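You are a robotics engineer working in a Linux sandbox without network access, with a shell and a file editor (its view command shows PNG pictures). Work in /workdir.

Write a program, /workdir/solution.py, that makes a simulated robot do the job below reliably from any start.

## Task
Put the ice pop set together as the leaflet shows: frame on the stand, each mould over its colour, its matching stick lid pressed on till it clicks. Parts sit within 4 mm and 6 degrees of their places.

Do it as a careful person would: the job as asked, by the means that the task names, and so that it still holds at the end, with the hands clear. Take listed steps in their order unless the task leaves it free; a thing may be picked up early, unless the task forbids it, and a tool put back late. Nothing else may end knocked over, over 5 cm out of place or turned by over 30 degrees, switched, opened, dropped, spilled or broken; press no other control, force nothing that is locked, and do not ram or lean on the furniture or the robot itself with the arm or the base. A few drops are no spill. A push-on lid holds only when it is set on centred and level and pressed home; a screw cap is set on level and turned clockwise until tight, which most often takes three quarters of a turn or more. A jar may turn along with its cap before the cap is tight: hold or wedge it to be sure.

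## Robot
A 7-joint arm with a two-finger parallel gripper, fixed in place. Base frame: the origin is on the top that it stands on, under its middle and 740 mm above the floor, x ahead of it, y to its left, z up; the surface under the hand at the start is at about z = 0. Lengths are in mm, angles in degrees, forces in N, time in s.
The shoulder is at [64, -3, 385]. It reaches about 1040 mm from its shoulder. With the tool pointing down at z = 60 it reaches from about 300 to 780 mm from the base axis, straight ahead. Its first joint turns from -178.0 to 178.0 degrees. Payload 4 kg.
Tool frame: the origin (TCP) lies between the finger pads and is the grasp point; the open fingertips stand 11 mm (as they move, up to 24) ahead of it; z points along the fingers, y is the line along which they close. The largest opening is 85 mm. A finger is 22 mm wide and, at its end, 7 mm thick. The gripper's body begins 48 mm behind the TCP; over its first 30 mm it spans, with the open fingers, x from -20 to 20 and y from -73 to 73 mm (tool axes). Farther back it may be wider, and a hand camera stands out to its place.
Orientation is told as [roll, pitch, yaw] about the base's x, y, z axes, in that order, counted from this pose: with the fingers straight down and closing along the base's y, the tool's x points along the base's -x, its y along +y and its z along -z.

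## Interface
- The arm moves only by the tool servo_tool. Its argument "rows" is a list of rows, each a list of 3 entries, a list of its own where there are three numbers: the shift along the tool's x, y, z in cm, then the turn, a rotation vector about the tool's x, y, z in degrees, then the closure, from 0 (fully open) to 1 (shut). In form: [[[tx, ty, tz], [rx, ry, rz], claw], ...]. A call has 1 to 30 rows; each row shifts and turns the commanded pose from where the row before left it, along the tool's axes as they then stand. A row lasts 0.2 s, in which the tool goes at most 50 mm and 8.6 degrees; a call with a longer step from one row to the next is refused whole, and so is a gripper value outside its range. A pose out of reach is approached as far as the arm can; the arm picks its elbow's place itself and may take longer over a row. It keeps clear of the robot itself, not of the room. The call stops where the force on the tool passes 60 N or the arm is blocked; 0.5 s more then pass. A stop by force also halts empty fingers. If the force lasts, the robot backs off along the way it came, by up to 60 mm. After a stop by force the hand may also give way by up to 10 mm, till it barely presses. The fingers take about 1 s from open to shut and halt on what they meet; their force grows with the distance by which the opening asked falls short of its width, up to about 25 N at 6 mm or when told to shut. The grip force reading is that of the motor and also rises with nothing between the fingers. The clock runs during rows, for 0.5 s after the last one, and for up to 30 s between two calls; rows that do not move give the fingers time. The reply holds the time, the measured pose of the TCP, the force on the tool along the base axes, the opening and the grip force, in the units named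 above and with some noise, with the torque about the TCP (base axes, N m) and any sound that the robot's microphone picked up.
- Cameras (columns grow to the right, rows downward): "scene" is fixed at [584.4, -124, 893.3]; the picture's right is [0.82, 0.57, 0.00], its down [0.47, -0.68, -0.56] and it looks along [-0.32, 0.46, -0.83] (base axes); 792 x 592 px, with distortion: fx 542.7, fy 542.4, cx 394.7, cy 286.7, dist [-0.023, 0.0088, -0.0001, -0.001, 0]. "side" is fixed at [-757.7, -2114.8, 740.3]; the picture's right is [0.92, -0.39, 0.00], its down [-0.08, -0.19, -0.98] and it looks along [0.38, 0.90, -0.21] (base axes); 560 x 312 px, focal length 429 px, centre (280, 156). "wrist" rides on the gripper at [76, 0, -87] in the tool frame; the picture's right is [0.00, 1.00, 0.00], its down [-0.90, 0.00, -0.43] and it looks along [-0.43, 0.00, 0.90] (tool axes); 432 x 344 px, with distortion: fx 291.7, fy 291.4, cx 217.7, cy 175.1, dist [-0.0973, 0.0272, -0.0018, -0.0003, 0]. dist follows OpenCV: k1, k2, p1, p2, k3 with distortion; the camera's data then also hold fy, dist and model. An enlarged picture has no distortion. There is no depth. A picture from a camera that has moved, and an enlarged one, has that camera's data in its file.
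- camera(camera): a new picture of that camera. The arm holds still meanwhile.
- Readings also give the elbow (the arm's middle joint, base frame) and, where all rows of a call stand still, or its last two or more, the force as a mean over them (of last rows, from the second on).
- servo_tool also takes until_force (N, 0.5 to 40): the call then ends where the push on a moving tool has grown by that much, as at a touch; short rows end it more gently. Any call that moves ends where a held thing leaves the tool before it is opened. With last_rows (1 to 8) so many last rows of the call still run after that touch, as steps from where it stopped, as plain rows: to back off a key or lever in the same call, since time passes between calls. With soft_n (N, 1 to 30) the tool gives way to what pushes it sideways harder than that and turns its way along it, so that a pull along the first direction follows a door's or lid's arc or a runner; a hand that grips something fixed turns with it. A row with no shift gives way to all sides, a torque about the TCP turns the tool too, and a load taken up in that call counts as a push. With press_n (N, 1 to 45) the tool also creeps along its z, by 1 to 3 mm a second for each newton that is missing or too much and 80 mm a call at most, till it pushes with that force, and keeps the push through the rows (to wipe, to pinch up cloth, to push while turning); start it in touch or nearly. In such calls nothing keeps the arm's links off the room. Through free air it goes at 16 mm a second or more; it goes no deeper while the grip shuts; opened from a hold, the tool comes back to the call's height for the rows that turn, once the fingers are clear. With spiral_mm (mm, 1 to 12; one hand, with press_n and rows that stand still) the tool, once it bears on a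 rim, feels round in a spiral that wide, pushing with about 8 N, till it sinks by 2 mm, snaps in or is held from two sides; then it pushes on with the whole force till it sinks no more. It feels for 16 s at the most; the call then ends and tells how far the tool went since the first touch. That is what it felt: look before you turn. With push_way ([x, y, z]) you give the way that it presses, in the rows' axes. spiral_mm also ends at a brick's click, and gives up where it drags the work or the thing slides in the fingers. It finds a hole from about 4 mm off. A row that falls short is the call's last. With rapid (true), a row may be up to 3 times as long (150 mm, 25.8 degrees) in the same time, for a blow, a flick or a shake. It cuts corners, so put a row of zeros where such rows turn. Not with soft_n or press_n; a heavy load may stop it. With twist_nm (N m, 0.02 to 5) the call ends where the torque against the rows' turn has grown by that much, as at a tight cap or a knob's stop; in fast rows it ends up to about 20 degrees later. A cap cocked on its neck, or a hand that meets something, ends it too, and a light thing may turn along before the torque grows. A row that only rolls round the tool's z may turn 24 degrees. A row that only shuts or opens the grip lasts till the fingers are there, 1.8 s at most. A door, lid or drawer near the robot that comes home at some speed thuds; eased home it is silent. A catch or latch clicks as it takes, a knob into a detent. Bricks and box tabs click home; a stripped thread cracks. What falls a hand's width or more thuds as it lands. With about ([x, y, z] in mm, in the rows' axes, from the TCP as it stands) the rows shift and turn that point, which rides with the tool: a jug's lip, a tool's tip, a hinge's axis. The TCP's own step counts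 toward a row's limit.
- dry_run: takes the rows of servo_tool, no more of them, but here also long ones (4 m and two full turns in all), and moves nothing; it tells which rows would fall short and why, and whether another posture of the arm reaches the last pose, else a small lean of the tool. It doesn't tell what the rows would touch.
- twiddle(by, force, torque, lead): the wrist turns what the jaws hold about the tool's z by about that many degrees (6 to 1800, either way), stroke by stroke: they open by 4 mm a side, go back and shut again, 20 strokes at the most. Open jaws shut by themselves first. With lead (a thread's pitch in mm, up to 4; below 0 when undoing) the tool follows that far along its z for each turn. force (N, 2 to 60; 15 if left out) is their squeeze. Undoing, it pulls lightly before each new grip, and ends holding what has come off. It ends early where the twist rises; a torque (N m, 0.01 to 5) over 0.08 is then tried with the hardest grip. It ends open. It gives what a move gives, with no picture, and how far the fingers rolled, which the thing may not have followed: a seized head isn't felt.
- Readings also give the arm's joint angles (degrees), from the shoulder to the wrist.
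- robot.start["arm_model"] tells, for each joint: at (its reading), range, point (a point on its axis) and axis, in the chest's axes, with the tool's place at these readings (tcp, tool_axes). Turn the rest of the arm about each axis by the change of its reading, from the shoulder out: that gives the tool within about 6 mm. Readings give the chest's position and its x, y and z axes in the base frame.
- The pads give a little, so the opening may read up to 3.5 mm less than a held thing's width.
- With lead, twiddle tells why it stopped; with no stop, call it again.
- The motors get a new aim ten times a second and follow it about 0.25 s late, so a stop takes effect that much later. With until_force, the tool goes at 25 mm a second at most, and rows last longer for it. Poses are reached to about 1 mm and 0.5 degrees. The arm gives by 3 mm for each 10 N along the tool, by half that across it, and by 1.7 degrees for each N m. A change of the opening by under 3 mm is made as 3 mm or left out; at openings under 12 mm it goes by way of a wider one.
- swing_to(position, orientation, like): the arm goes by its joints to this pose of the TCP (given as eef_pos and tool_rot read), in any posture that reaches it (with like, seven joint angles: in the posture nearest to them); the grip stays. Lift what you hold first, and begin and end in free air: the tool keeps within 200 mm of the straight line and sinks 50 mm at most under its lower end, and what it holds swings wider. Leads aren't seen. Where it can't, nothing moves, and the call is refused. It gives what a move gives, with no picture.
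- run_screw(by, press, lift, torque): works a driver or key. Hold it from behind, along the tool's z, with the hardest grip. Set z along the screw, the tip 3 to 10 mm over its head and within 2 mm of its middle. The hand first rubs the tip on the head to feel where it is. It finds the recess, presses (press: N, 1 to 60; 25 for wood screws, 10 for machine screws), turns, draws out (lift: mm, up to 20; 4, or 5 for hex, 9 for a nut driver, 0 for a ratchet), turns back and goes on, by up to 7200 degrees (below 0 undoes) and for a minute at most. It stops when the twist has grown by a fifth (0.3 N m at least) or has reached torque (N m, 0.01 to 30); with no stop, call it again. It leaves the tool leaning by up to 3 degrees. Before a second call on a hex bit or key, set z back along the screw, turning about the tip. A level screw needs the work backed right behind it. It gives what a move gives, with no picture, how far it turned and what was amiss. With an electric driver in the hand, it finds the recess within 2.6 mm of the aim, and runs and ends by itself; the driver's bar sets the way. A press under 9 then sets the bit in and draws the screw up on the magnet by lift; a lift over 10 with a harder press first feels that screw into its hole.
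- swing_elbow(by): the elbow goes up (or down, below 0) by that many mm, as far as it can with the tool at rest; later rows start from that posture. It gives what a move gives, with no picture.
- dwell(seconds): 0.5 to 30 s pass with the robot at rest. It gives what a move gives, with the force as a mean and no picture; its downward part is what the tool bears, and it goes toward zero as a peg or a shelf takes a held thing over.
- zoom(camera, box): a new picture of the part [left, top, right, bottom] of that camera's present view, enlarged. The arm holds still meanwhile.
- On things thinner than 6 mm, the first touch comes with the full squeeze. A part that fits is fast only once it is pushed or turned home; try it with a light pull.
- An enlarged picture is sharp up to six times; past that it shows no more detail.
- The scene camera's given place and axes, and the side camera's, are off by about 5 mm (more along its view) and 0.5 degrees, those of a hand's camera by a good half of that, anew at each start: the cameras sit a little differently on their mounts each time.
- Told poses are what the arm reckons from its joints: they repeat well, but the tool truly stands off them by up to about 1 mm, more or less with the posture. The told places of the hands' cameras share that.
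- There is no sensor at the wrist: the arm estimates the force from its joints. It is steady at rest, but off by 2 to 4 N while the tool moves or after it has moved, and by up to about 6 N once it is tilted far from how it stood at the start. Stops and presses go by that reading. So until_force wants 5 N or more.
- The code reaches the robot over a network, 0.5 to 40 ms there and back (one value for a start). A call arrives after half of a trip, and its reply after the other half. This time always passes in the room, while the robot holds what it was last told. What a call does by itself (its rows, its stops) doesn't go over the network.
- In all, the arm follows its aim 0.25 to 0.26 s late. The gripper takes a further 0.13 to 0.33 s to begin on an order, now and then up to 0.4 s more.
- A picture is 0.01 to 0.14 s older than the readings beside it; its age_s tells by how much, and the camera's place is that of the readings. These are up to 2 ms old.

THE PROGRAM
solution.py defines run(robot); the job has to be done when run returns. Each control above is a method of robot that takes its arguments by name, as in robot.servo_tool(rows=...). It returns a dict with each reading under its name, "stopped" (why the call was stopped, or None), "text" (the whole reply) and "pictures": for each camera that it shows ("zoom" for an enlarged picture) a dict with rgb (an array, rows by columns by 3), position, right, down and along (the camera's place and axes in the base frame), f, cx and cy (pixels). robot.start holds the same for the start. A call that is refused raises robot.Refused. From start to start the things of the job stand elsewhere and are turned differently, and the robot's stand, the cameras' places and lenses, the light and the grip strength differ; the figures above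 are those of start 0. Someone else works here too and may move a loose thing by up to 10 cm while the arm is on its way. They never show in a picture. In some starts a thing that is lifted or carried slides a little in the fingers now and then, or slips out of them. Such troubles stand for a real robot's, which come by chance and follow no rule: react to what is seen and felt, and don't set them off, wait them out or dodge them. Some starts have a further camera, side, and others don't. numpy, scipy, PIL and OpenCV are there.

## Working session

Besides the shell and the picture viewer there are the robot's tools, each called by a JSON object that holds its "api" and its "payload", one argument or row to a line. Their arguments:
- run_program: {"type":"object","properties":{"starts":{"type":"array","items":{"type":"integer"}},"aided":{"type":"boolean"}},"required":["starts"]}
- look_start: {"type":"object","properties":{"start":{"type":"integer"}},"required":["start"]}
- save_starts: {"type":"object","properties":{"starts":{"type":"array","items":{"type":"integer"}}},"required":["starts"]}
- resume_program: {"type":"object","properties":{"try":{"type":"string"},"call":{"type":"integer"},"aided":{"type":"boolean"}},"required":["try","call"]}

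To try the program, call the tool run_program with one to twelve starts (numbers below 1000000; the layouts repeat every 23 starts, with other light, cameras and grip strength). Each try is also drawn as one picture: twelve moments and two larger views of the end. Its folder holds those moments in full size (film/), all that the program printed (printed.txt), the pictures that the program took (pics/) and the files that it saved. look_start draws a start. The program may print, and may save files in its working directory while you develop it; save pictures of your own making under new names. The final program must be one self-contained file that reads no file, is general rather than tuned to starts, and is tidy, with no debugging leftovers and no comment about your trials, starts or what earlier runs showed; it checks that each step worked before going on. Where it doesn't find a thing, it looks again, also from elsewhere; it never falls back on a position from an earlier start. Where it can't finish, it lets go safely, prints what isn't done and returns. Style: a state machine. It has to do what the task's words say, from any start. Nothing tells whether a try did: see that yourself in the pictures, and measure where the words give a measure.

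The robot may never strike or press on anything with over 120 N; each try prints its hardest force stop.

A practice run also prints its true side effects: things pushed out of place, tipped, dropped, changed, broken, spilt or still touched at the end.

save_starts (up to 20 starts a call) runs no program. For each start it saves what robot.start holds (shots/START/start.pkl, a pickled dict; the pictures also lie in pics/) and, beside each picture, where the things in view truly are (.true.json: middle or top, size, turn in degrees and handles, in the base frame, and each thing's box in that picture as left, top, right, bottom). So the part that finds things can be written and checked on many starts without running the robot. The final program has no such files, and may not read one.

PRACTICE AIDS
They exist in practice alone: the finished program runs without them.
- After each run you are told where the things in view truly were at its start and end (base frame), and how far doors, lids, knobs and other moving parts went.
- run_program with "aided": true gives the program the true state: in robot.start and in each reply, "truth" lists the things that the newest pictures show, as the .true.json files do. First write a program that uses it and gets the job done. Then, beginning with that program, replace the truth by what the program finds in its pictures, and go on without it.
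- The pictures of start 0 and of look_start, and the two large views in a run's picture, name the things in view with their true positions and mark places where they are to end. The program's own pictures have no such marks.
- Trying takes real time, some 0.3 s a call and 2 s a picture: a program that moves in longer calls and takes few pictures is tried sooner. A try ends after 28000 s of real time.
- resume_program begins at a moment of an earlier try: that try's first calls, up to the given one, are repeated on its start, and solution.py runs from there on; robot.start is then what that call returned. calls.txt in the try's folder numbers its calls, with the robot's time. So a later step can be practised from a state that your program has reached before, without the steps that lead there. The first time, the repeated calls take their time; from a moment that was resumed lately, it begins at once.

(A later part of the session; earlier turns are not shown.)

```bash
cd /workdir; ls; wc -l src/*.py; cat dev/build.sh; cat dev/hook.py; cat dev/ed.py
```

```text
dev
pics
runs
shots
solution.py
src
start0
  154 src/00_head.py
  181 src/10_shapes.py
  360 src/20_vision.py
  170 src/30_arm.py
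  168 src/40_world.py
  179 src/50_plan.py
  415 src/60_job.py
 1627 total
#!/bin/sh
cd /workdir
if [ "$1" = final ]; then cat src/*.py > solution.py; else cat src/*.py dev/hook.py > solution.py; fi
python -c "import solution" && wc -l solution.py


# ======== development hook (not part of the final program)
import pickle as _pk, time as _time, traceback as _tb
_LOG=[]; DROP={"lid":0.7}; DROP_SEED=0
def print(*a): _LOG.append(' '.join(map(str,a))); open('log.txt','a').write(_LOG[-1]+'\n')
class _Spy:
    def __init__(s,robot): s._r=robot; s.start=robot.start; s.Refused=robot.Refused; s.n=0; s.truth={}; s.ever={}; s.current=None; s.t=0; s.note(robot.start)
    def note(s,r):
        s.t=r.get('t',s.t)
        if 'truth' in r and r.get('pictures'):
            tr=r['truth']; s.truth={t['name']:t for t in (tr['things'] if isinstance(tr,dict) else tr)}
            for k,t in s.truth.items():
                o=s.ever.get(k)
                if o and k!=s.current and np.linalg.norm(np.subtract(o['centre'],t['centre']))>6: print(f"      #{s.n} ! MOVED {k} {o['centre']} y{o['yaw']} t{o['tilt']} -> {t['centre']} y{t['yaw']} t{t['tilt']}")
                s.ever[k]=t
    def __getattr__(s,k):
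        f=getattr(s._r,k)
        def g(**kw):
            s.n+=1; r=f(**kw); s.note(r)
            odd={a:b for a,b in r.items() if a not in s.start and a not in('mean force','truth','stopped') and not a.startswith(('joints allow','stopped in row'))}
            if k!='camera' and (odd or (r['stopped'] and 'as much as was asked' not in r['stopped'])): print(f'      #{s.n} !',(r['stopped'] or '')[:150],str(odd)[:250],r['eef_pos'],r['force'],r['grip_width'])
            return r
        return g
def _name(p): return 'white frame' if p.colour is None else p.colour+(' pop mould' if p.shape is MOULD else ' stick lid')
def _err(spy,p,T=None):
    T=p.T if T is None else T
    if T is None: return 'lost'
    c=apply(T,{FRAME:(0,0,6),MOULD:(0,0,42.5),LID:(0,0,-14)}[p.shape]); t=spy.truth.get(_name(p))
    s=f'{np.round(c,1)} y{heading(T[:3,0]):.1f} t{angle_between(T[:3,2],UP):.1f}'
    if t: s+=f" ERR {np.round(c-t['centre'],1)} {(heading(T[:3,0])-t['yaw']+90)%180-90:.1f} tilt {t['tilt']}"
    return s
def _six(T): return np.round(np.r_[T[:3,3],vector_of(T[:3,:3])],1)
def run(robot):
    np.set_printoptions(suppress=True,linewidth=200)
    spy=_Spy(robot); job=Job(spy); w=job.world; fits=[]; views=[]
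    of=w.fit
    def fit(*a,**k):
        f=of(*a,**k); fits.append(f); return f
    w.fit=fit
    ol=job.look
    def look(*a):
        before={p.name for p in w.parts if p.T is not None}
        v=ol(*a); v.call=spy.n
        gone=before-{p.name for p in w.parts if p.T is not None}
        if gone: print(f'      #{spy.n} gone',gone)
        views.append(dict(call=spy.n,cam=a[0] if a else 'wrist',told=v.told,focal=v.focal,middle=v.middle,dist=v.dist,rgb=np.clip(v.rgb,0,255).astype(np.uint8),tool=job.arm.T,width=job.arm.width,mount=v.camera.mount,parts={p.name:(p.T,p.last) for p in w.parts},held=job.held,part=job.part and job.part.name,truth=spy.truth,stand=w.stand_pose,slots=w.stand and w.stand.slots,board=w.board,leaflet=w.leaflet))
        return v
    job.look=look
    om=job.arm.move
    def move(poses):
        try: om(poses)
        except Setback: print(f'      #{spy.n} ! move off {np.round(job.arm.T[:3,3]-poses[-1][:3,3],1)} {gap(job.arm.T,poses[-1])[1]:.1f} joints {job.arm.joints} F {job.arm.force}'); raise
    job.arm.move=move
    rng=np.random.default_rng(int(robot.start['pictures']['scene']['rgb'].astype(np.int64).sum())+DROP_SEED); dropped=set(); ot=job.travel
    def travel(target):
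        p=job.part
        if job.held is None or p.name in dropped or not job.move.final: return ot(target)
        dropped.add(p.name)
        if rng.random()>=DROP.get(p.shape.name,0): return ot(target)
        legs=route(job.arm.aim,target,loaded_skin(p.shape,inverse(job.held),job.move.grip.width),w.obstacles(p))
        poses=sum(legs,[]); k=int(rng.integers(max(0,len(legs[0])-2),len(poses)-2)); rows=[]; arm=job.arm
        for i,T in enumerate(poses[:k+3]):
            step,arm.aim=inverse(arm.aim)@T,T
            rows.append([(step[:3,3]/10).tolist(),vector_of(step[:3,:3]).tolist(),1.0 if i<k else 1-(job.move.grip.width+14)/WIDEST])
        for i in range(0,len(rows),30): arm.read(spy.servo_tool(rows=rows[i:i+30]))
        arm.aim=arm.T; arm.claw=1-(job.move.grip.width+14)/WIDEST; arm.send([arm.aim]*3); arm.close()
        raise Setback(f'INJECTED drop of {p.name} at row {k} of {len(poses)}')
    job.travel=travel
    def spied(name):
        f=getattr(job,name)
        def g():
            spy.current=_name(job.part) if job.part and name not in('plan','approach') else None; del fits[:]; t0=_time.process_time(); n0=spy.n; h0=job.held
            nxt=f(); p=job.part; s=''
            sup=' '.join(f'{x.support:.2f}/{x.seen:.2f}' for x in (fits[-3:] if name!='carry' else fits[:1]+fits[1:][-1:]))
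            if name=='calibrate': s=f"{job.arm.joints} stand {_six(w.stand_pose)} mount {_six(job.cameras['wrist'].mount)} true {spy.truth.get('steel stand',{}).get('centre')}"
            if name=='survey': s=f"leaflet {None if w.leaflet is None else _six(inverse(w.board)@w.leaflet)}\n"+'\n'.join(f'      {q.name} {_err(spy,q)}' for q in w.parts)
            if name=='choose' and spy.n>n0: s=f'{p.name} {_err(spy,p)} {sup}'
            if name=='replan' or (name=='plan' and nxt.__name__=='approach'): m=job.move; s=f"{p.name} w{m.grip.width} lean{angle_between(m.grip.T[:3,2],-UP):.0f} open{m.opening} c{m.cost:.0f} final {m.final} {np.round(m.target[:3,3])}"
            if name in('approach','check'): s=f'{_err(spy,p)} {sup}'
            if name=='take': s=f'w{job.arm.width} bias {_six(job.held@inverse(job.held_bias)@inverse(job.held))} {sup}'
            if name=='carry': s=f'slid {_six(job.held@inverse(h0))} {_err(spy,p,views[-1]["tool"]@job.held)} {sup}'
            if name=='lower': s=f'left {np.round(job.arm.T[:3,3]-job.seat()[:3,3],1)} F {job.arm.force}'
            if name=='press': s=f'{spy.n-n0} calls {job.arm.heard} left {np.round(job.arm.T[:3,3]-job.seat()[:3,3],1)}'
            if name=='inspect': s='\n'.join(f'      {q.name} {_err(spy,q)}' for q in w.parts)+' '+' '.join(f'{x.support:.2f}' for x in fits)
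            if s: print(f'#{spy.n} {spy.t:.0f}s cpu{_time.process_time()-t0:.0f} {name} {s}')
            return nxt
        g.__name__=name; setattr(job,name,g)
    for n in 'find_stand calibrate survey choose plan approach take carry lower press release check recover replan inspect'.split(): spied(n)
    try: job.run()
    except Exception: print(_tb.format_exc())
    import builtins; builtins.print(_LOG[-1])
    _pk.dump(views,open('views.pkl','wb'))
def sub(f,a,b,n=1):
    import glob
    f=glob.glob(f'/workdir/src/{f}*')[0] if f[0].isdigit() else f
    s=open(f).read(); assert s.count(a)>=1,(f,a); open(f,'w').write(s.replace(a,b) if n==0 else s.replace(a,b,n))
def between(f,a,b,new):
    import glob
    f=glob.glob(f'/workdir/src/{f}*')[0] if f[0].isdigit() else f
    s=open(f).read(); i=s.index(a); j=s.index(b,i) if b else len(s); open(f,'w').write(s[:i]+new+s[j:])
```

```bash
cd /workdir; cat src/00_head.py src/10_shapes.py
```

```text
"""Put the ice pop set together: frame on the stand, moulds over their colours, lids clicked on.

Parts are found by fitting their shapes to the cameras' pictures. The hand camera is calibrated on
the stand's colour patches. A planner picks grips that the arm can reach without touching anything;
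a part that cannot go to its place in one grip is first set down nearby and taken anew.
Lengths are in mm, angles in degrees, forces in N. Poses are 4 x 4 matrices in the base frame.
"""
import dataclasses
import functools
import itertools
import math

import cv2
import numpy as np
from scipy.spatial.transform import Rotation

# ------------------------------------------------------------------------------------ geometry

UP = np.array([0.0, 0.0, 1.0])
TOOL_DOWN = np.diag([-1.0, 1.0, -1.0])


def pose(rotation=None, position=(0, 0, 0)):
    T = np.eye(4)
    if rotation is not None:
        T[:3, :3] = rotation
    T[:3, 3] = position
    return T


def shift(x=0.0, y=0.0, z=0.0):
    return pose(None, (x, y, z))


def rotation_of(vector):
    return cv2.Rodrigues(np.radians(np.asarray(vector, float)))[0]


def vector_of(rotation):
    return Rotation.from_matrix(rotation).as_rotvec(degrees=True)


def turn(x=0.0, y=0.0, z=0.0):
    return pose(rotation_of((x, y, z)))


def nudge(step):
    """The small motion given by three shifts and a rotation vector."""
    return pose(rotation_of(step[3:]), step[:3])


def inverse(T):
    return pose(T[:3, :3].T, -T[:3, :3].T @ T[:3, 3])


def apply(T, points):
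    return np.asarray(points, float) @ T[:3, :3].T + T[:3, 3]


def unit(v):
    return v / (np.linalg.norm(v, axis=-1, keepdims=True) + 1e-12)


def wrap(angle):
    return (angle + 180.0) % 360.0 - 180.0


def angle_between(a, b):
    return math.degrees(math.acos(max(-1.0, min(1.0, float(unit(a) @ unit(b))))))


def heading(v):
    return math.degrees(math.atan2(v[1], v[0]))


def towards(azimuth):
    return np.array([math.cos(math.radians(azimuth)), math.sin(math.radians(azimuth)), 0.0])


def gap(A, B):
    """Distance and angle between two poses."""
    cosine = (np.trace(A[:3, :3].T @ B[:3, :3]) - 1) / 2
    return np.linalg.norm(A[:3, 3] - B[:3, 3]), math.degrees(math.acos(max(-1.0, min(1.0, cosine))))


def levelled(T):
    """The pose with its z axis made upright."""
    return pose(rotation_of((0, 0, heading(T[:3, 0]))), T[:3, 3])


def nearest_twin(T, other):
    """All parts look the same after half a turn: the one of the two poses that is nearer to other."""
    return T if T[:3, 0] @ other[:3, 0] >= 0 else T @ turn(z=180)


class Box:
    """A block between two corners, given in the axes of a pose."""

    def __init__(self, low, high, T=None):
        low, high = np.asarray(low, float), np.asarray(high, float)
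        self.half = (high - low) / 2
        self.T = (np.eye(4) if T is None else T) @ pose(None, (low + high) / 2)

    def moved(self, T):
        return Box(-self.half, self.half, T @ self.T)

    def local(self, points):
        return (points - self.T[:3, 3]) @ self.T[:3, :3]

    def distance(self, points):
        beyond = np.abs(self.local(points)) - self.half
        return np.linalg.norm(np.maximum(beyond, 0), axis=-1) + np.minimum(beyond.max(axis=-1), 0)

    def hides(self, eye, points, margin=1.0):
        """Which of the points have this block between them and the eye."""
        start = self.local(eye)
        way = self.local(points) - start
        way[np.abs(way) < 1e-9] = 1e-9
        a, b = (-self.half - margin - start) / way, (self.half + margin - start) / way
        enter, leave = np.minimum(a, b).max(axis=1), np.maximum(a, b).min(axis=1)
        return (enter < leave) & (leave > 0) & (enter < 1 - 2 * margin / np.linalg.norm(way, axis=1))

    def corners(self):
        return apply(self.T, np.array(list(itertools.product((-1, 1), repeat=3))) * self.half)

    def skin(self, spacing):
        """Points that cover the block's surface."""
        axes = [np.linspace(-h, h, max(2, math.ceil(2 * h / spacing) + 1)) for h in self.half]
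        grid = np.stack(np.meshgrid(*axes, indexing="ij"), axis=-1).reshape(-1, 3)
        return apply(self.T, grid[(np.abs(grid) >= self.half - 1e-6).any(axis=1)])


def hidden_by(boxes, eye, points):
    hidden = np.zeros(len(points), bool)
    for box in boxes:
        hidden |= box.hides(eye, points)
    return hidden



def clearance(points, boxes, enough=20.0):
    """The least distance between the points and the blocks; more than enough is not told apart."""
    least, low, high = enough, points.min(axis=0), points.max(axis=0)
    for box in boxes:
        middle, extent = box.T[:3, 3], np.abs(box.T[:3, :3]) @ box.half + least
        if (middle + extent > low).all() and (middle - extent < high).all():
            near = points[points[:, 2] < middle[2] + extent[2]]
            near = near[(np.abs(near - middle) < extent).all(axis=1)]
            if len(near):
                least = min(least, box.distance(near).min())
                if least < 0:
                    break
    return least

# -------------------------------------------------------------------------- shapes of the parts
# Each has its x along its wide side and its z up as it is put together.

SLOTS = [(x, y) for y in (36.0, -36.0) for x in (-68.0, 0.0, 68.0)]
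PINS = [(x, y) for x in (-108.0, 108.0) for y in (-52.0, 52.0)]
FRAME_SEAT = 44.0       # the seated frame's top face over the stand's plate
PIN_TOP = 50.0
MOULD_HEIGHT = 85.0
STICK_LENGTH = 61.0     # from the underside of a lid's flange
STEP_ORDER = ("yellow", "orange", "red", "purple", "blue", "green")     # as in the leaflet


def rounded(half_x, half_y, radius, z=0.0, steps=5):
    """The corners of a rounded rectangle, anticlockwise."""
    ring = []
    for quarter, (sx, sy) in enumerate(((1, 1), (-1, 1), (-1, -1), (1, -1))):
        for a in np.radians(90 * quarter + np.linspace(0, 90, steps)):
            ring.append((sx * (half_x - radius) + radius * math.cos(a),
                         sy * (half_y - radius) + radius * math.sin(a), z))
    return np.array(ring)


def rounded_block(half_x, half_y, low, high, radius):
    rings = []
    for a in np.radians((0, 45, 90)):
        inset, rise = radius * (1 - math.cos(a)), radius * (1 - math.sin(a))
        for z in (low + rise, high - rise):
            rings.append(rounded(half_x - inset, half_y - inset, radius - inset, z, 3))
    return np.unique(np.vstack(rings).round(3), axis=0)


def along_ring(ring, spacing):
    """Evenly spaced points on a closed polygon, and the polygon's direction at each."""
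    closed = np.vstack([ring, ring[:1]])
    run = np.r_[0, np.cumsum(np.linalg.norm(np.diff(closed, axis=0), axis=1))]
    at = np.linspace(0, run[-1], max(8, int(run[-1] / spacing)), endpoint=False) + 0.01
    side = np.searchsorted(run, at) - 1
    way = unit(closed[side + 1] - closed[side])
    return closed[side] + way * (at - run[side])[:, None], way


def rims(rings, spacing, hole):
    """Edges of a flat face that looks along z: points, and the way off the face at each."""
    points, ways = (np.vstack(v) for v in zip(*(along_ring(ring, spacing) for ring in rings)))
    return points, np.cross(ways, UP) * (-1 if hole else 1)


def sharp_rims(edges, eye):
    """Those edges of a face whose wall is turned away from the eye, so that they show sharply."""
    points, off = edges
    sight = unit(eye - points)
    keep = ((sight * off).sum(axis=1) < 0.03) & (sight[:, 2] > 0.25)
    return points[keep], np.cross(UP, off[keep]), off[keep]


class Stand:
    """Its origin is the middle of the plate's top. What is fitted are the six colour patches."""
    centre = np.zeros(3)
    posts = [Box((x - 7, y - 7, 0), (x + 7, y + 7, 38)) for x, y in PINS]
    pins = [Box((x - 3.5, y - 3.5, 38), (x + 3.5, y + 3.5, PIN_TOP)) for x, y in PINS]
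    plate = Box((-120, -65, -8), (120, 65, 0))

    def __init__(self, slots):
        self.slots = slots
        around = np.linspace(0, 2 * math.pi, 40, endpoint=False)
        c, s = np.cos(around), np.sin(around)
        patch = np.c_[26 * c, 16 * s, 0 * c] / ((c ** 4 + s ** 4) ** 0.25)[:, None]
        self.patches = {colour: rims([patch + (*at, 0)], 5, False) for colour, at in slots.items()}

    def outlines(self, eye, spacing, colour):
        return [(points, np.cross(UP, off), off, patch) for patch, (points, off) in self.patches.items()]


class Leaflet:
    """The leaning card. Its origin is the middle of its front edge; x points to its back."""
    centre = np.zeros(3)
    corners = np.array([[0, 210, 0], [0, -210, 0], [185, -210, 265], [185, 210, 265]], float)
    face = turn(y=-heading((185, 265)))
    boxes = [Box((0, -212, -12), (325, 212, 2), face), Box((0, -212, 0), (195, 212, 4)),
             Box((100, -212, 0), (195, 212, 140)), Box((170, -212, 0), (195, 212, 265))]

    def outlines(self, eye, spacing, colour):
        points, way = along_ring(self.corners, 8.0)
        return [(points, way, np.cross(self.face[:3, 2], way) * -1, None)]


# A part's holds are the ways to take it: the width, a cost, and where the jaws meet it, with y along
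# their line and z towards the hand. Its rests are the attitudes in which it can lie. entry is how far
# above its place it is clear of what receives it.

ACROSS = turn(z=90)


class Frame:
    """Its origin is the middle of the plate's top face."""
    name, entry = "frame", 12.0
    centre = np.zeros(3)
    handle = Box((-38, -6, 0), (38, 6, 18))
    boxes = ([Box((-118, a, -6), (118, b, 0)) for a, b in ((-62, -48), (-24, 24), (48, 62))]
             + [Box((a, -62, -6), (b, 62, 0)) for a, b in ((-118, -90), (-46, -22), (22, 46), (90, 118))] + [handle])
    skin = np.vstack([Box((-118, -62, -6), (118, 62, 0)).skin(9), handle.skin(9)])
    edges = [np.vstack(v) for v in zip(
        rims([rounded(22.25, 12.25, 5.2) + (x, y, 0) for x, y in SLOTS], 3.5, True),
        rims([rounded(4.25, 4.25, 4.24) + (x, y, 0) for x, y in PINS], 3.0, True),
        rims([rounded(118, 62, 0.5)], 6.0, False))]
    holds = [(12, 0, shift(z=13))]
    rests = [np.eye(4)]

    def outlines(self, eye, spacing, colour):
        points, way, off = sharp_rims(self.edges, eye)
        shown = ~self.handle.hides(eye, points)
        return [(points[shown], way[shown], off[shown], None)]


class Solid:
    """A coloured part made of convex pieces, each given by its corner points."""
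    pieces = []
    centre = np.zeros(3)

    def outlines(self, eye, spacing, colour):
        ahead = unit(self.centre - eye)
        across = unit(np.cross(ahead, np.eye(3)[np.abs(ahead).argmin()]))
        axes = np.c_[across, np.cross(ahead, across), ahead]

        def flat(points):
            seen = (points - eye) @ axes
            return (seen[:, :2] / seen[:, 2:] * np.linalg.norm(self.centre - eye)).astype(np.float32)

        rings = [piece[cv2.convexHull(flat(piece), returnPoints=False)[:, 0]] for piece in self.pieces]
        found = []
        for ring in rings:
            points, way = along_ring(ring, spacing)
            keep = np.linalg.norm(np.cross(way, unit(points - eye)), axis=1) > 0.2
            for other in rings:
                if other is not ring:
                    border = flat(other)
                    keep &= np.array([cv2.pointPolygonTest(border, p.tolist(), True) < -0.05 for p in flat(points)])
            found.append((points[keep], way[keep], (points - ring.mean(axis=0))[keep]))
        return [(*(np.vstack(v) for v in zip(*found)), colour)]


class Mould(Solid):
    """Its origin is the middle of its foot."""
    name, entry = "mould", FRAME_SEAT
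    centre = np.array([0, 0, MOULD_HEIGHT / 2])
    pieces = [np.vstack([rounded(18.7, 8.7, 4.5), rounded(20.5, 10.5, 5.5, 2.8), rounded(21.6, 11.75, 6.3, MOULD_HEIGHT)])]
    boxes = [Box((-22, -12, 0), (22, 12, MOULD_HEIGHT))]
    skin = boxes[0].skin(8)
    mouth = rims([rounded(19.1, 9.2, 4.5, MOULD_HEIGHT)], 1.3, True)
    holds = [(24, 0, shift(z=72.5)), (44, 14, ACROSS @ shift(z=72.5)),
             (23, 30, shift(z=45)), (43, 30, ACROSS @ shift(z=45)),
             (22, 36, shift(z=20)), (42, 36, ACROSS @ shift(z=20))]
    rests = [np.eye(4), turn(x=89), turn(y=89), turn(x=180)]

    def outlines(self, eye, spacing, colour):
        """Seen at a grazing angle the glossy walls lose their colour; then only the near end counts."""
        (points, way, off, _), = super().outlines(eye, spacing, colour)
        near_end = points[:, 2] > MOULD_HEIGHT - 0.5 if eye[2] > 0 else points[:, 2] < 3
        keep = near_end | (np.abs(unit(eye - points)[:, 2]) < 0.82)
        return [(points[keep], way[keep], off[keep], colour), (*sharp_rims(self.mouth, eye), None)]


class Lid(Solid):
    """Its origin is the middle of the flange's underside, which comes to lie on the mould's rim."""
    name, entry = "lid", STICK_LENGTH
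    centre = np.array([0, 0, 5.0])
    pieces = [rounded_block(13, 6, 0, 33, 2.8), rounded_block(24.7, 14.75, -0.5, 3, 1.2),
              rounded_block(18.3, 8.3, -8, 1, 1.4), rounded_block(6, 1.5, -STICK_LENGTH, -6, 1.2)]
    boxes = [Box(piece.min(axis=0), piece.max(axis=0)) for piece in pieces]
    skin = np.vstack([box.skin(7) for box in boxes])
    holds = [(12, 0, shift(z=16)), (26, 12, ACROSS @ shift(z=16)),              # by the handle
             (12, 20, shift(z=24)), (26, 26, ACROSS @ shift(z=24)),
             (30, 50, shift(z=2)), (50, 50, ACROSS @ shift(z=2)),               # round the flange
             (12, 45, ACROSS @ shift(z=-24)), (12, 55, ACROSS @ shift(z=-50))]  # by the stick
    holds += [(4, 80, turn(z=side) @ shift(y=reach, z=1.25) @ turn(x=-90))      # by the flange's edge
              for side, reach in ((0, 11.75), (90, 21.7), (180, 11.75), (270, 21.7))]
    rests = [np.eye(4), turn(x=107), turn(x=77.5), turn(y=111), turn(y=72.7)]


LEAFLET, FRAME, MOULD, LID = Leaflet(), Frame(), Mould(), Lid()
```

```bash
cd /workdir; cat src/20_vision.py
```

```text
# -------------------------------------------------------------------------------------- vision

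# colour: lowest and highest hue, least saturation
COLOURS = {"red": (-16, 11, 0.42), "orange": (13, 35, 0.42), "yellow": (38, 66, 0.36),
           "green": (90, 160, 0.27), "blue": (203, 240, 0.38), "purple": (252, 305, 0.27)}


def white_balance(rgb):
    """Gains that make the picture's nearly grey things grey."""
    pixels = cv2.blur(rgb.astype(np.float32), (5, 5))[::3, ::3].reshape(-1, 3)
    gain = np.ones(3, np.float32)
    for limit in (0.28, 0.18, 0.1):
        tinted = pixels * gain
        top = tinted.max(axis=1)
        grey = pixels[(top - tinted.min(axis=1) < limit * top) & (top > 50) & (top < 235)]
        if len(grey) > 200:
            gain = 1 / np.median(grey / grey.mean(axis=1, keepdims=True), axis=0)
    return gain


class Camera:
    """What is learnt about one camera: its colour cast and how it sits off its told place."""

    def __init__(self):
        self.mount = np.eye(4)
        self.gains = []


def told_place(picture):
    u, _, v = np.linalg.svd(np.c_[picture["right"], picture["down"], picture["along"]])
    return pose(u @ v, picture["position"])


class View:
    """One picture, taken from the place told. screens are blocks that hid things, such as the fingers."""

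    def __init__(self, picture, camera, told, screens=()):
        camera.gains.append(white_balance(picture["rgb"]))
        self.camera, self.told, self.screens = camera, told, list(screens)
        self.rgb = picture["rgb"].astype(np.float32) * np.mean(camera.gains, axis=0).astype(np.float32)
        self.size = np.array(self.rgb.shape[1::-1])
        self.focal = np.array([picture["f"], picture.get("fy", picture["f"])])
        self.middle = np.array([picture["cx"], picture["cy"]]) - 0.5
        self.dist = np.asarray(picture.get("dist", np.zeros(5)), float)
        self.masks = self.colour_masks()

    def colour_masks(self):
        hue, saturation, value = cv2.split(cv2.cvtColor(cv2.GaussianBlur(self.rgb, (0, 0), 0.8), cv2.COLOR_RGB2HSV))
        hue = np.where(hue > 330, hue - 360, hue)
        vivid = saturation * value > 13
        masks = {colour: vivid & (hue >= low) & (hue <= high) & (saturation > least)
                 for colour, (low, high, least) in COLOURS.items()}
        masks["orange"] &= saturation > np.minimum(0.72, 0.64 + 0.035 * (hue - 27))     # wood is paler
        return {colour: mask.astype(np.float32) for colour, mask in masks.items()}

    @property
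    def T(self):
        return self.told @ self.camera.mount

    @property
    def eye(self):
        return self.T[:3, 3]

    def project(self, points):
        seen = apply(inverse(self.T), points)
        x, y = np.moveaxis(np.clip(seen[..., :2] / np.maximum(seen[..., 2:], 1e-3), -3, 3), -1, 0)
        k1, k2, p1, p2, k3 = self.dist
        r2 = x * x + y * y
        bend = 1 + r2 * (k1 + r2 * (k2 + r2 * k3))
        return np.stack([x * bend + 2 * p1 * x * y + p2 * (r2 + 2 * x * x),
                         y * bend + p1 * (r2 + 2 * y * y) + 2 * p2 * x * y], axis=-1) * self.focal + self.middle

    def ray(self, pixel):
        flat = ((np.asarray(pixel, float) - self.middle) / self.focal).reshape(1, 1, 2)
        return unit(self.T[:3, :3] @ np.r_[cv2.undistortPoints(flat, np.eye(3), self.dist).ravel(), 1])

    def on_level(self, pixel, z):
        """Where a pixel's ray meets the height z, or None."""
        ray = self.ray(pixel)
        return self.eye + ray * (z - self.eye[2]) / ray[2] if ray[2] < -0.15 and self.eye[2] > z else None

    def inside(self, pixels, border=0):
        return ((pixels >= border) & (pixels <= self.size - 1 - border)).all(axis=-1)

    def shows(self, points, screens=(), border=4):
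        """Which points lie in the picture with nothing known in front of them."""
        return self.inside(self.project(points), border) & ~hidden_by([*self.screens, *screens], self.eye, points)

    def scale(self, point):
        """Pixels per mm at a point."""
        return self.focal[0] / max(30.0, (point - self.eye) @ self.T[:3, 2])

    @staticmethod
    def sample(image, pixels):
        grid = np.asarray(pixels, np.float32)
        flat = grid if grid.ndim == 3 else grid[None]
        values = cv2.remap(image, flat[..., 0], flat[..., 1], cv2.INTER_LINEAR, borderMode=cv2.BORDER_REPLICATE)
        return values if grid.ndim == 3 else values[0]

    def paint(self, pieces, grow=0):
        """The mask of convex pieces, each given by its corner points."""
        mask = np.zeros(self.rgb.shape[:2], np.uint8)
        for corners in pieces:
            if (apply(inverse(self.T), corners)[:, 2] > 20).all():
                hull = cv2.convexHull(np.round(self.project(corners) * 8).astype(np.int32))
                cv2.fillConvexPoly(mask, hull, 1, shift=3)
        return cv2.dilate(mask, np.ones((2 * grow + 1,) * 2, np.uint8)) if grow else mask

    def blobs(self, mask, least=12):
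        """Middle and area of each patch in a mask, the largest first."""
        tidy = cv2.morphologyEx(mask.astype(np.uint8), cv2.MORPH_OPEN, np.ones((3, 3), np.uint8))
        _, _, stats, middles = cv2.connectedComponentsWithStats(tidy)
        found = [(middle, area) for middle, area in zip(middles[1:], stats[1:, cv2.CC_STAT_AREA]) if area >= least]
        return sorted(found, key=lambda blob: -blob[1])

    def find_edges(self, pixels, normals, reach, colour):
        """Along each normal, where the colour ends or, with no colour, where it gets darker."""
        offsets = np.arange(-math.ceil(reach) - 5, math.ceil(reach) + 5.1, 0.5)
        grid = pixels[:, None] + offsets[None, :, None] * normals[:, None]
        rgb = self.sample(self.rgb, grid)
        signal = self.sample(self.masks[colour], grid) if colour else np.log(rgb.mean(axis=2) + 12)
        total = np.cumsum(signal, axis=1)
        places = np.arange(9, len(offsets) - 9)
        drop = (total[:, places - 1] - total[:, places - 5] - total[:, places + 4] + total[:, places]) / 4
        best = (np.minimum(drop, 1) * (1 - 0.25 * np.abs(offsets[places]) / (reach + 1))).argmax(axis=1)
        rows, at = np.arange(len(pixels)), places[best]
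        found = drop[rows, best] > (0.5 if colour else 0.17)
        contrast = rgb[rows, at - 5] - rgb[rows, at + 5]
        if colour:
            contrast -= 0.7 * contrast.mean(axis=1, keepdims=True)
        profile = (rgb * contrast[:, None]).sum(axis=2)
        near = at[:, None] + np.arange(-4, 5)
        slope = profile[rows[:, None], near - 2] - profile[rows[:, None], near + 2]
        peak = slope[:, 1:-1].argmax(axis=1) + 1
        a, b, c = (slope[rows, peak + k] for k in (-1, 0, 1))
        fine = np.clip(0.5 * (a - c) / np.minimum(a - 2 * b + c, -1e-6), -1, 1)
        return pixels + (offsets[at + peak - 4] + 0.5 * fine)[:, None] * normals, found


class Match:
    """A shape's outline as one view should show it, and the edges found near that.

    kin are blocks of the same colour, in front of which the outline cannot be made out.
    """

    def __init__(self, view, shape, T, colour, reach, screens=(), kin=()):
        self.view, self.scale = view, view.scale(apply(T, shape.centre))
        self.total = self.tested = 0
        found = [(np.zeros((0, 3)), np.zeros((0, 2)), np.zeros((0, 2)))]
        for points, way, off, tint in shape.outlines(apply(inverse(T), view.eye), max(2.0, 3 / self.scale), colour):
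            self.total += len(points)
            shown = view.shows(apply(T, points), screens)
            if not shown.any():
                continue
            points, way, off = points[shown], way[shown], unit(off[shown])
            world = apply(T, points)
            pixels = view.project(world)
            normals = unit(view.project(apply(T, points + 0.2 * way)) - pixels) @ [[0, -1], [1, 0]]
            outward = view.project(apply(T, points + 0.2 * off)) - pixels
            normals *= np.where((normals * outward).sum(axis=1) < 0, -1, 1)[:, None]
            edges, good = view.find_edges(pixels, normals, min(25.0, max(1.5, reach * self.scale)), tint)
            blended = np.zeros(len(points), bool)
            if kin and tint:
                blended = hidden_by(kin, view.eye, 3 * world - 2 * view.eye)
                blended &= view.sample(view.masks[tint], pixels + 3.5 * normals) > 0.5
            self.tested += (~blended).sum()
            found.append((points[good & ~blended], normals[good & ~blended], edges[good & ~blended]))
        self.points, self.normals, self.edges = (np.vstack(v) for v in zip(*found))

    def misses(self, T):
        return ((self.view.project(apply(T, self.points)) - self.edges) * self.normals).sum(axis=1)

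    def agreement(self, T):
        """The number of outline points that an edge bears out."""
        return np.exp(-0.5 * self.misses(T) ** 2 / (0.8 ** 2 + (0.5 * self.scale) ** 2)).sum()


def solve(misses, step, spread, slack):
    """Robust least squares for step, held towards zero with the given spread."""
    for _ in range(4):
        miss = misses(step)
        slopes = np.array([(misses(step + 0.01 * e) - miss) / 0.01 for e in np.eye(len(step))]).T
        weight = 0.4 / (1 + (miss / slack) ** 2) ** 2
        step = step - np.linalg.solve((slopes.T * weight) @ slopes + np.diag(1 / spread ** 2),
                                      (slopes.T * weight) @ miss + step / spread ** 2)
    return step


class Fit:
    """The pose near a guess at which a shape agrees best with the views.

    spread tells how far the guess may be off: three shifts and three turns, along axes.
    support is the share of the visible outline that was found, and seen the share that was visible.
    """

    def __init__(self, shape, guess, views, colour, spread, reach=6.0, axes=None, screens=(), kin=()):
        pivot = pose(axes, apply(guess, shape.centre))
        rest = inverse(pivot) @ guess
        step, matches = np.zeros(6), []
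        for span in (reach, reach * 0.6, reach * 0.3, 1.0):
            matches = [Match(view, shape, pivot @ nudge(step) @ rest, colour, span, screens, kin) for view in views]
            slack = np.concatenate([np.full(len(m.points), max(1.2, span * m.scale)) for m in matches])
            if len(slack) >= 8:
                step = solve(lambda s: np.concatenate([m.misses(pivot @ nudge(s) @ rest) for m in matches]),
                             step, np.asarray(spread, float), slack)
        self.T = pivot @ nudge(step) @ rest
        self.points = sum(m.agreement(self.T) for m in matches)
        self.support = self.points / max(12, sum(m.tested for m in matches))
        self.seen = max(m.tested / max(1, m.total) for m in matches)


def merit(fit):
    return fit.points * fit.support ** 3


def calibrate(camera, stand, T, views):
    """Find the hand camera's true place together with the stand's pose."""
    pivot = pose(None, T[:3, 3])
    rest = inverse(pivot) @ T
    spread = np.array([20, 20, 0.5, 0.1, 0.1, 5, 4, 4, 4, 0.3, 0.3, 0.3])
    step = np.zeros(12)

    def placed(s):
        camera.mount = nudge(s[6:])
        return pivot @ nudge(s[:6]) @ rest

    for span in (10, 7, 4, 2, 1):
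        matches = [Match(view, stand, placed(step), None, span) for view in views]
        slack = np.concatenate([np.full(len(m.points), max(1.5, span * m.scale)) for m in matches])
        step = solve(lambda s: np.concatenate([m.misses(placed(s)) for m in matches]), step, spread, slack)
    T = placed(step)
    return T, sum(m.agreement(T) for m in matches) / max(1, sum(m.tested for m in matches))


def find_stand(view, height):
    """The stand's pose and which colour lies in which slot, from six patches on a grid."""
    spots = []
    for colour, mask in view.masks.items():
        for middle, area in view.blobs(mask)[:8]:
            point = view.on_level(middle, height)
            if point is not None and np.linalg.norm(point) < 1100:
                size = area / view.scale(point) ** 2 / abs(view.ray(middle)[2]) * (view.ray(middle) @ view.T[:3, 2])
                if 700 < size < 2400:
                    spots.append((colour, point))
    best = (9.0, None, None)
    for (_, a), (_, b) in itertools.combinations(spots, 2):
        if abs(np.linalg.norm(a - b) - 136) < 12:
            for row in (36, -36):
                T = pose(rotation_of((0, 0, heading(b - a))), (a + b) / 2) @ shift(y=row)
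                errors, slots = [], {}
                for slot in SLOTS:
                    error, colour = min((np.linalg.norm(p - apply(T, (*slot, 0))), c) for c, p in spots)
                    errors.append(error)
                    slots[colour] = slot
                if len(slots) == len(SLOTS) and max(errors) < best[0]:
                    best = (max(errors), T, slots)
    return best[1:]


def frame_guesses(view, height, around, span=420, cell=3.0):
    """Likely poses of the frame lying level: the picture, seen from above, is matched with its pattern."""
    steps = np.arange(-span, span, cell)
    plan = np.stack([*np.meshgrid(around[0] + steps, around[1] + steps), np.full((len(steps),) * 2, height)], axis=-1)
    pixels = view.project(plan)
    pale = view.sample(view.rgb, pixels).min(axis=2)
    pale = np.where(view.inside(pixels), pale, np.median(view.rgb)).astype(np.float32)
    reach = np.arange(-48, 49) * cell
    spots = np.stack([*np.meshgrid(reach, reach), np.zeros((len(reach),) * 2)], axis=-1)
    guesses = []
    for yaw in range(0, 180, 4):
        x, y = np.abs(np.moveaxis(apply(turn(z=-yaw), spots)[..., :2], -1, 0))
        window = (np.abs(y - 36) < 12) & ((x < 22) | (np.abs(x - 68) < 22))
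        white = (x < 118) & (y < 62) & ~window
        border = (x < 127) & (y < 71) & ~white & ~window
        pattern = white / white.sum() - 0.5 * window / window.sum() - 0.5 * border / border.sum()
        scores = cv2.filter2D(pale, -1, pattern.astype(np.float32))
        for _ in range(3):
            _, score, _, (column, row) = cv2.minMaxLoc(scores)
            guesses.append((score, pose(rotation_of((0, 0, yaw)), plan[row, column])))
            cv2.circle(scores, (column, row), 12, -1e3, -1)
    distinct = []
    for _, T in sorted(guesses, key=lambda guess: -guess[0]):
        if all(gap(T, other)[0] > 25 for other in distinct):
            distinct.append(T)
    return distinct[:5]



def find_leaflet(views, around):
    """The leaflet's pose, sought along the edge of the board."""
    fits = [Fit(LEAFLET, around @ shift(y=y), views, None, (10, 12, 0.1, 0.1, 0.1, 2), 14) for y in range(-140, 141, 14)]
    return max(fits, key=lambda fit: fit.points)


class Stain:
    """Where a view shows a colour that none of the known convex pieces accounts for."""

    def __init__(self, view, colour, known):
        self.view = view
        self.open = 1 - view.paint(known + [box.corners() for box in view.screens], 2)
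        self.mask = view.masks[colour].astype(np.uint8) * self.open
        self.blobs = view.blobs(self.mask)[:5]

    def compare(self, shape, poses):
        """For each pose: how well its silhouette overlaps the stain, and the step in pixels onto it."""
        centre = apply(poses[0], shape.centre)
        middle, reach = self.view.project(centre), 75 * self.view.scale(centre)
        low = np.clip(middle - reach, 0, self.view.size - 2).astype(int)
        high = np.clip(middle + reach, low + 2, self.view.size).astype(int)
        mask, free = (image[low[1]:high[1], low[0]:high[0]] for image in (self.mask, self.open))
        stain = cv2.moments(mask, True)
        outlines = [np.round((self.view.project(np.array([apply(T, piece) for T in poses])) - low) * 8).astype(np.int32)
                    for piece in shape.pieces]
        overlaps, steps = np.zeros(len(poses)), np.zeros((len(poses), 2))
        for k in range(len(poses)):
            drawn = np.zeros(mask.shape, np.uint8)
            for corners in outlines:
                cv2.fillConvexPoly(drawn, cv2.convexHull(corners[k]), 1, shift=3)
            drawn &= free
            moments = cv2.moments(drawn, True)
            if min(moments["m00"], stain["m00"]) > 10:
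                overlaps[k] = cv2.countNonZero(drawn & mask) / cv2.countNonZero(drawn | mask)
                steps[k] = [stain[m] / stain["m00"] - moments[m] / moments["m00"] for m in ("m10", "m01")]
        return overlaps, steps


def meeting_points(stains):
    """Places where the rays of two views' blobs meet, those of the largest blobs first."""
    found = []
    for one, other in itertools.combinations(stains, 2):
        for (pixel_a, area_a), (pixel_b, area_b) in itertools.product(one.blobs, other.blobs):
            a, b = one.view.ray(pixel_a), other.view.ray(pixel_b)
            if angle_between(a, b) > 10:
                s, t = np.linalg.lstsq(np.c_[a, -b], other.view.eye - one.view.eye, rcond=None)[0]
                p, q = one.view.eye + s * a, other.view.eye + t * b
                area = min(area_a / one.view.scale(p) ** 2, area_b / other.view.scale(q) ** 2)
                if np.linalg.norm(p - q) < 25 and -25 < p[2] < 170 and 150 < area < 7000:
                    found.append((area / (10 + np.linalg.norm(p - q)), (p + q) / 2))
    distinct = []
    for _, point in sorted(found, key=lambda meeting: -meeting[0]):
        if all(np.linalg.norm(point - other) > 30 for other in distinct):
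            distinct.append(point)
    return distinct[:3]


def silhouette_guesses(shape, stains, centre, attitudes):
    """The few attitudes about a place whose silhouettes suit the stains best."""
    stains = [stain for stain in stains if stain.view.shows(centre[None])[0]] or stains
    poses = [shift(*centre) @ A @ shift(*-shape.centre) for A in attitudes]
    slopes = np.vstack([(stain.view.project(centre + np.eye(3)) - stain.view.project(centre)).T for stain in stains])
    for _ in range(2):
        overlaps, steps = zip(*(stain.compare(shape, poses) for stain in stains))
        moves = np.hstack(steps) @ np.linalg.pinv(slopes, rcond=0.05).T
        poses = [shift(*np.clip(move, -20, 20)) @ T for move, T in zip(moves, poses)]
    distinct = []
    for k in np.argsort(-np.mean(overlaps, axis=0))[:20]:
        if all(min(gap(poses[k], twin)[1] for twin in (T, T @ turn(z=180))) > 25 for T in distinct):
            distinct.append(poses[k])
    return distinct[:5]
```

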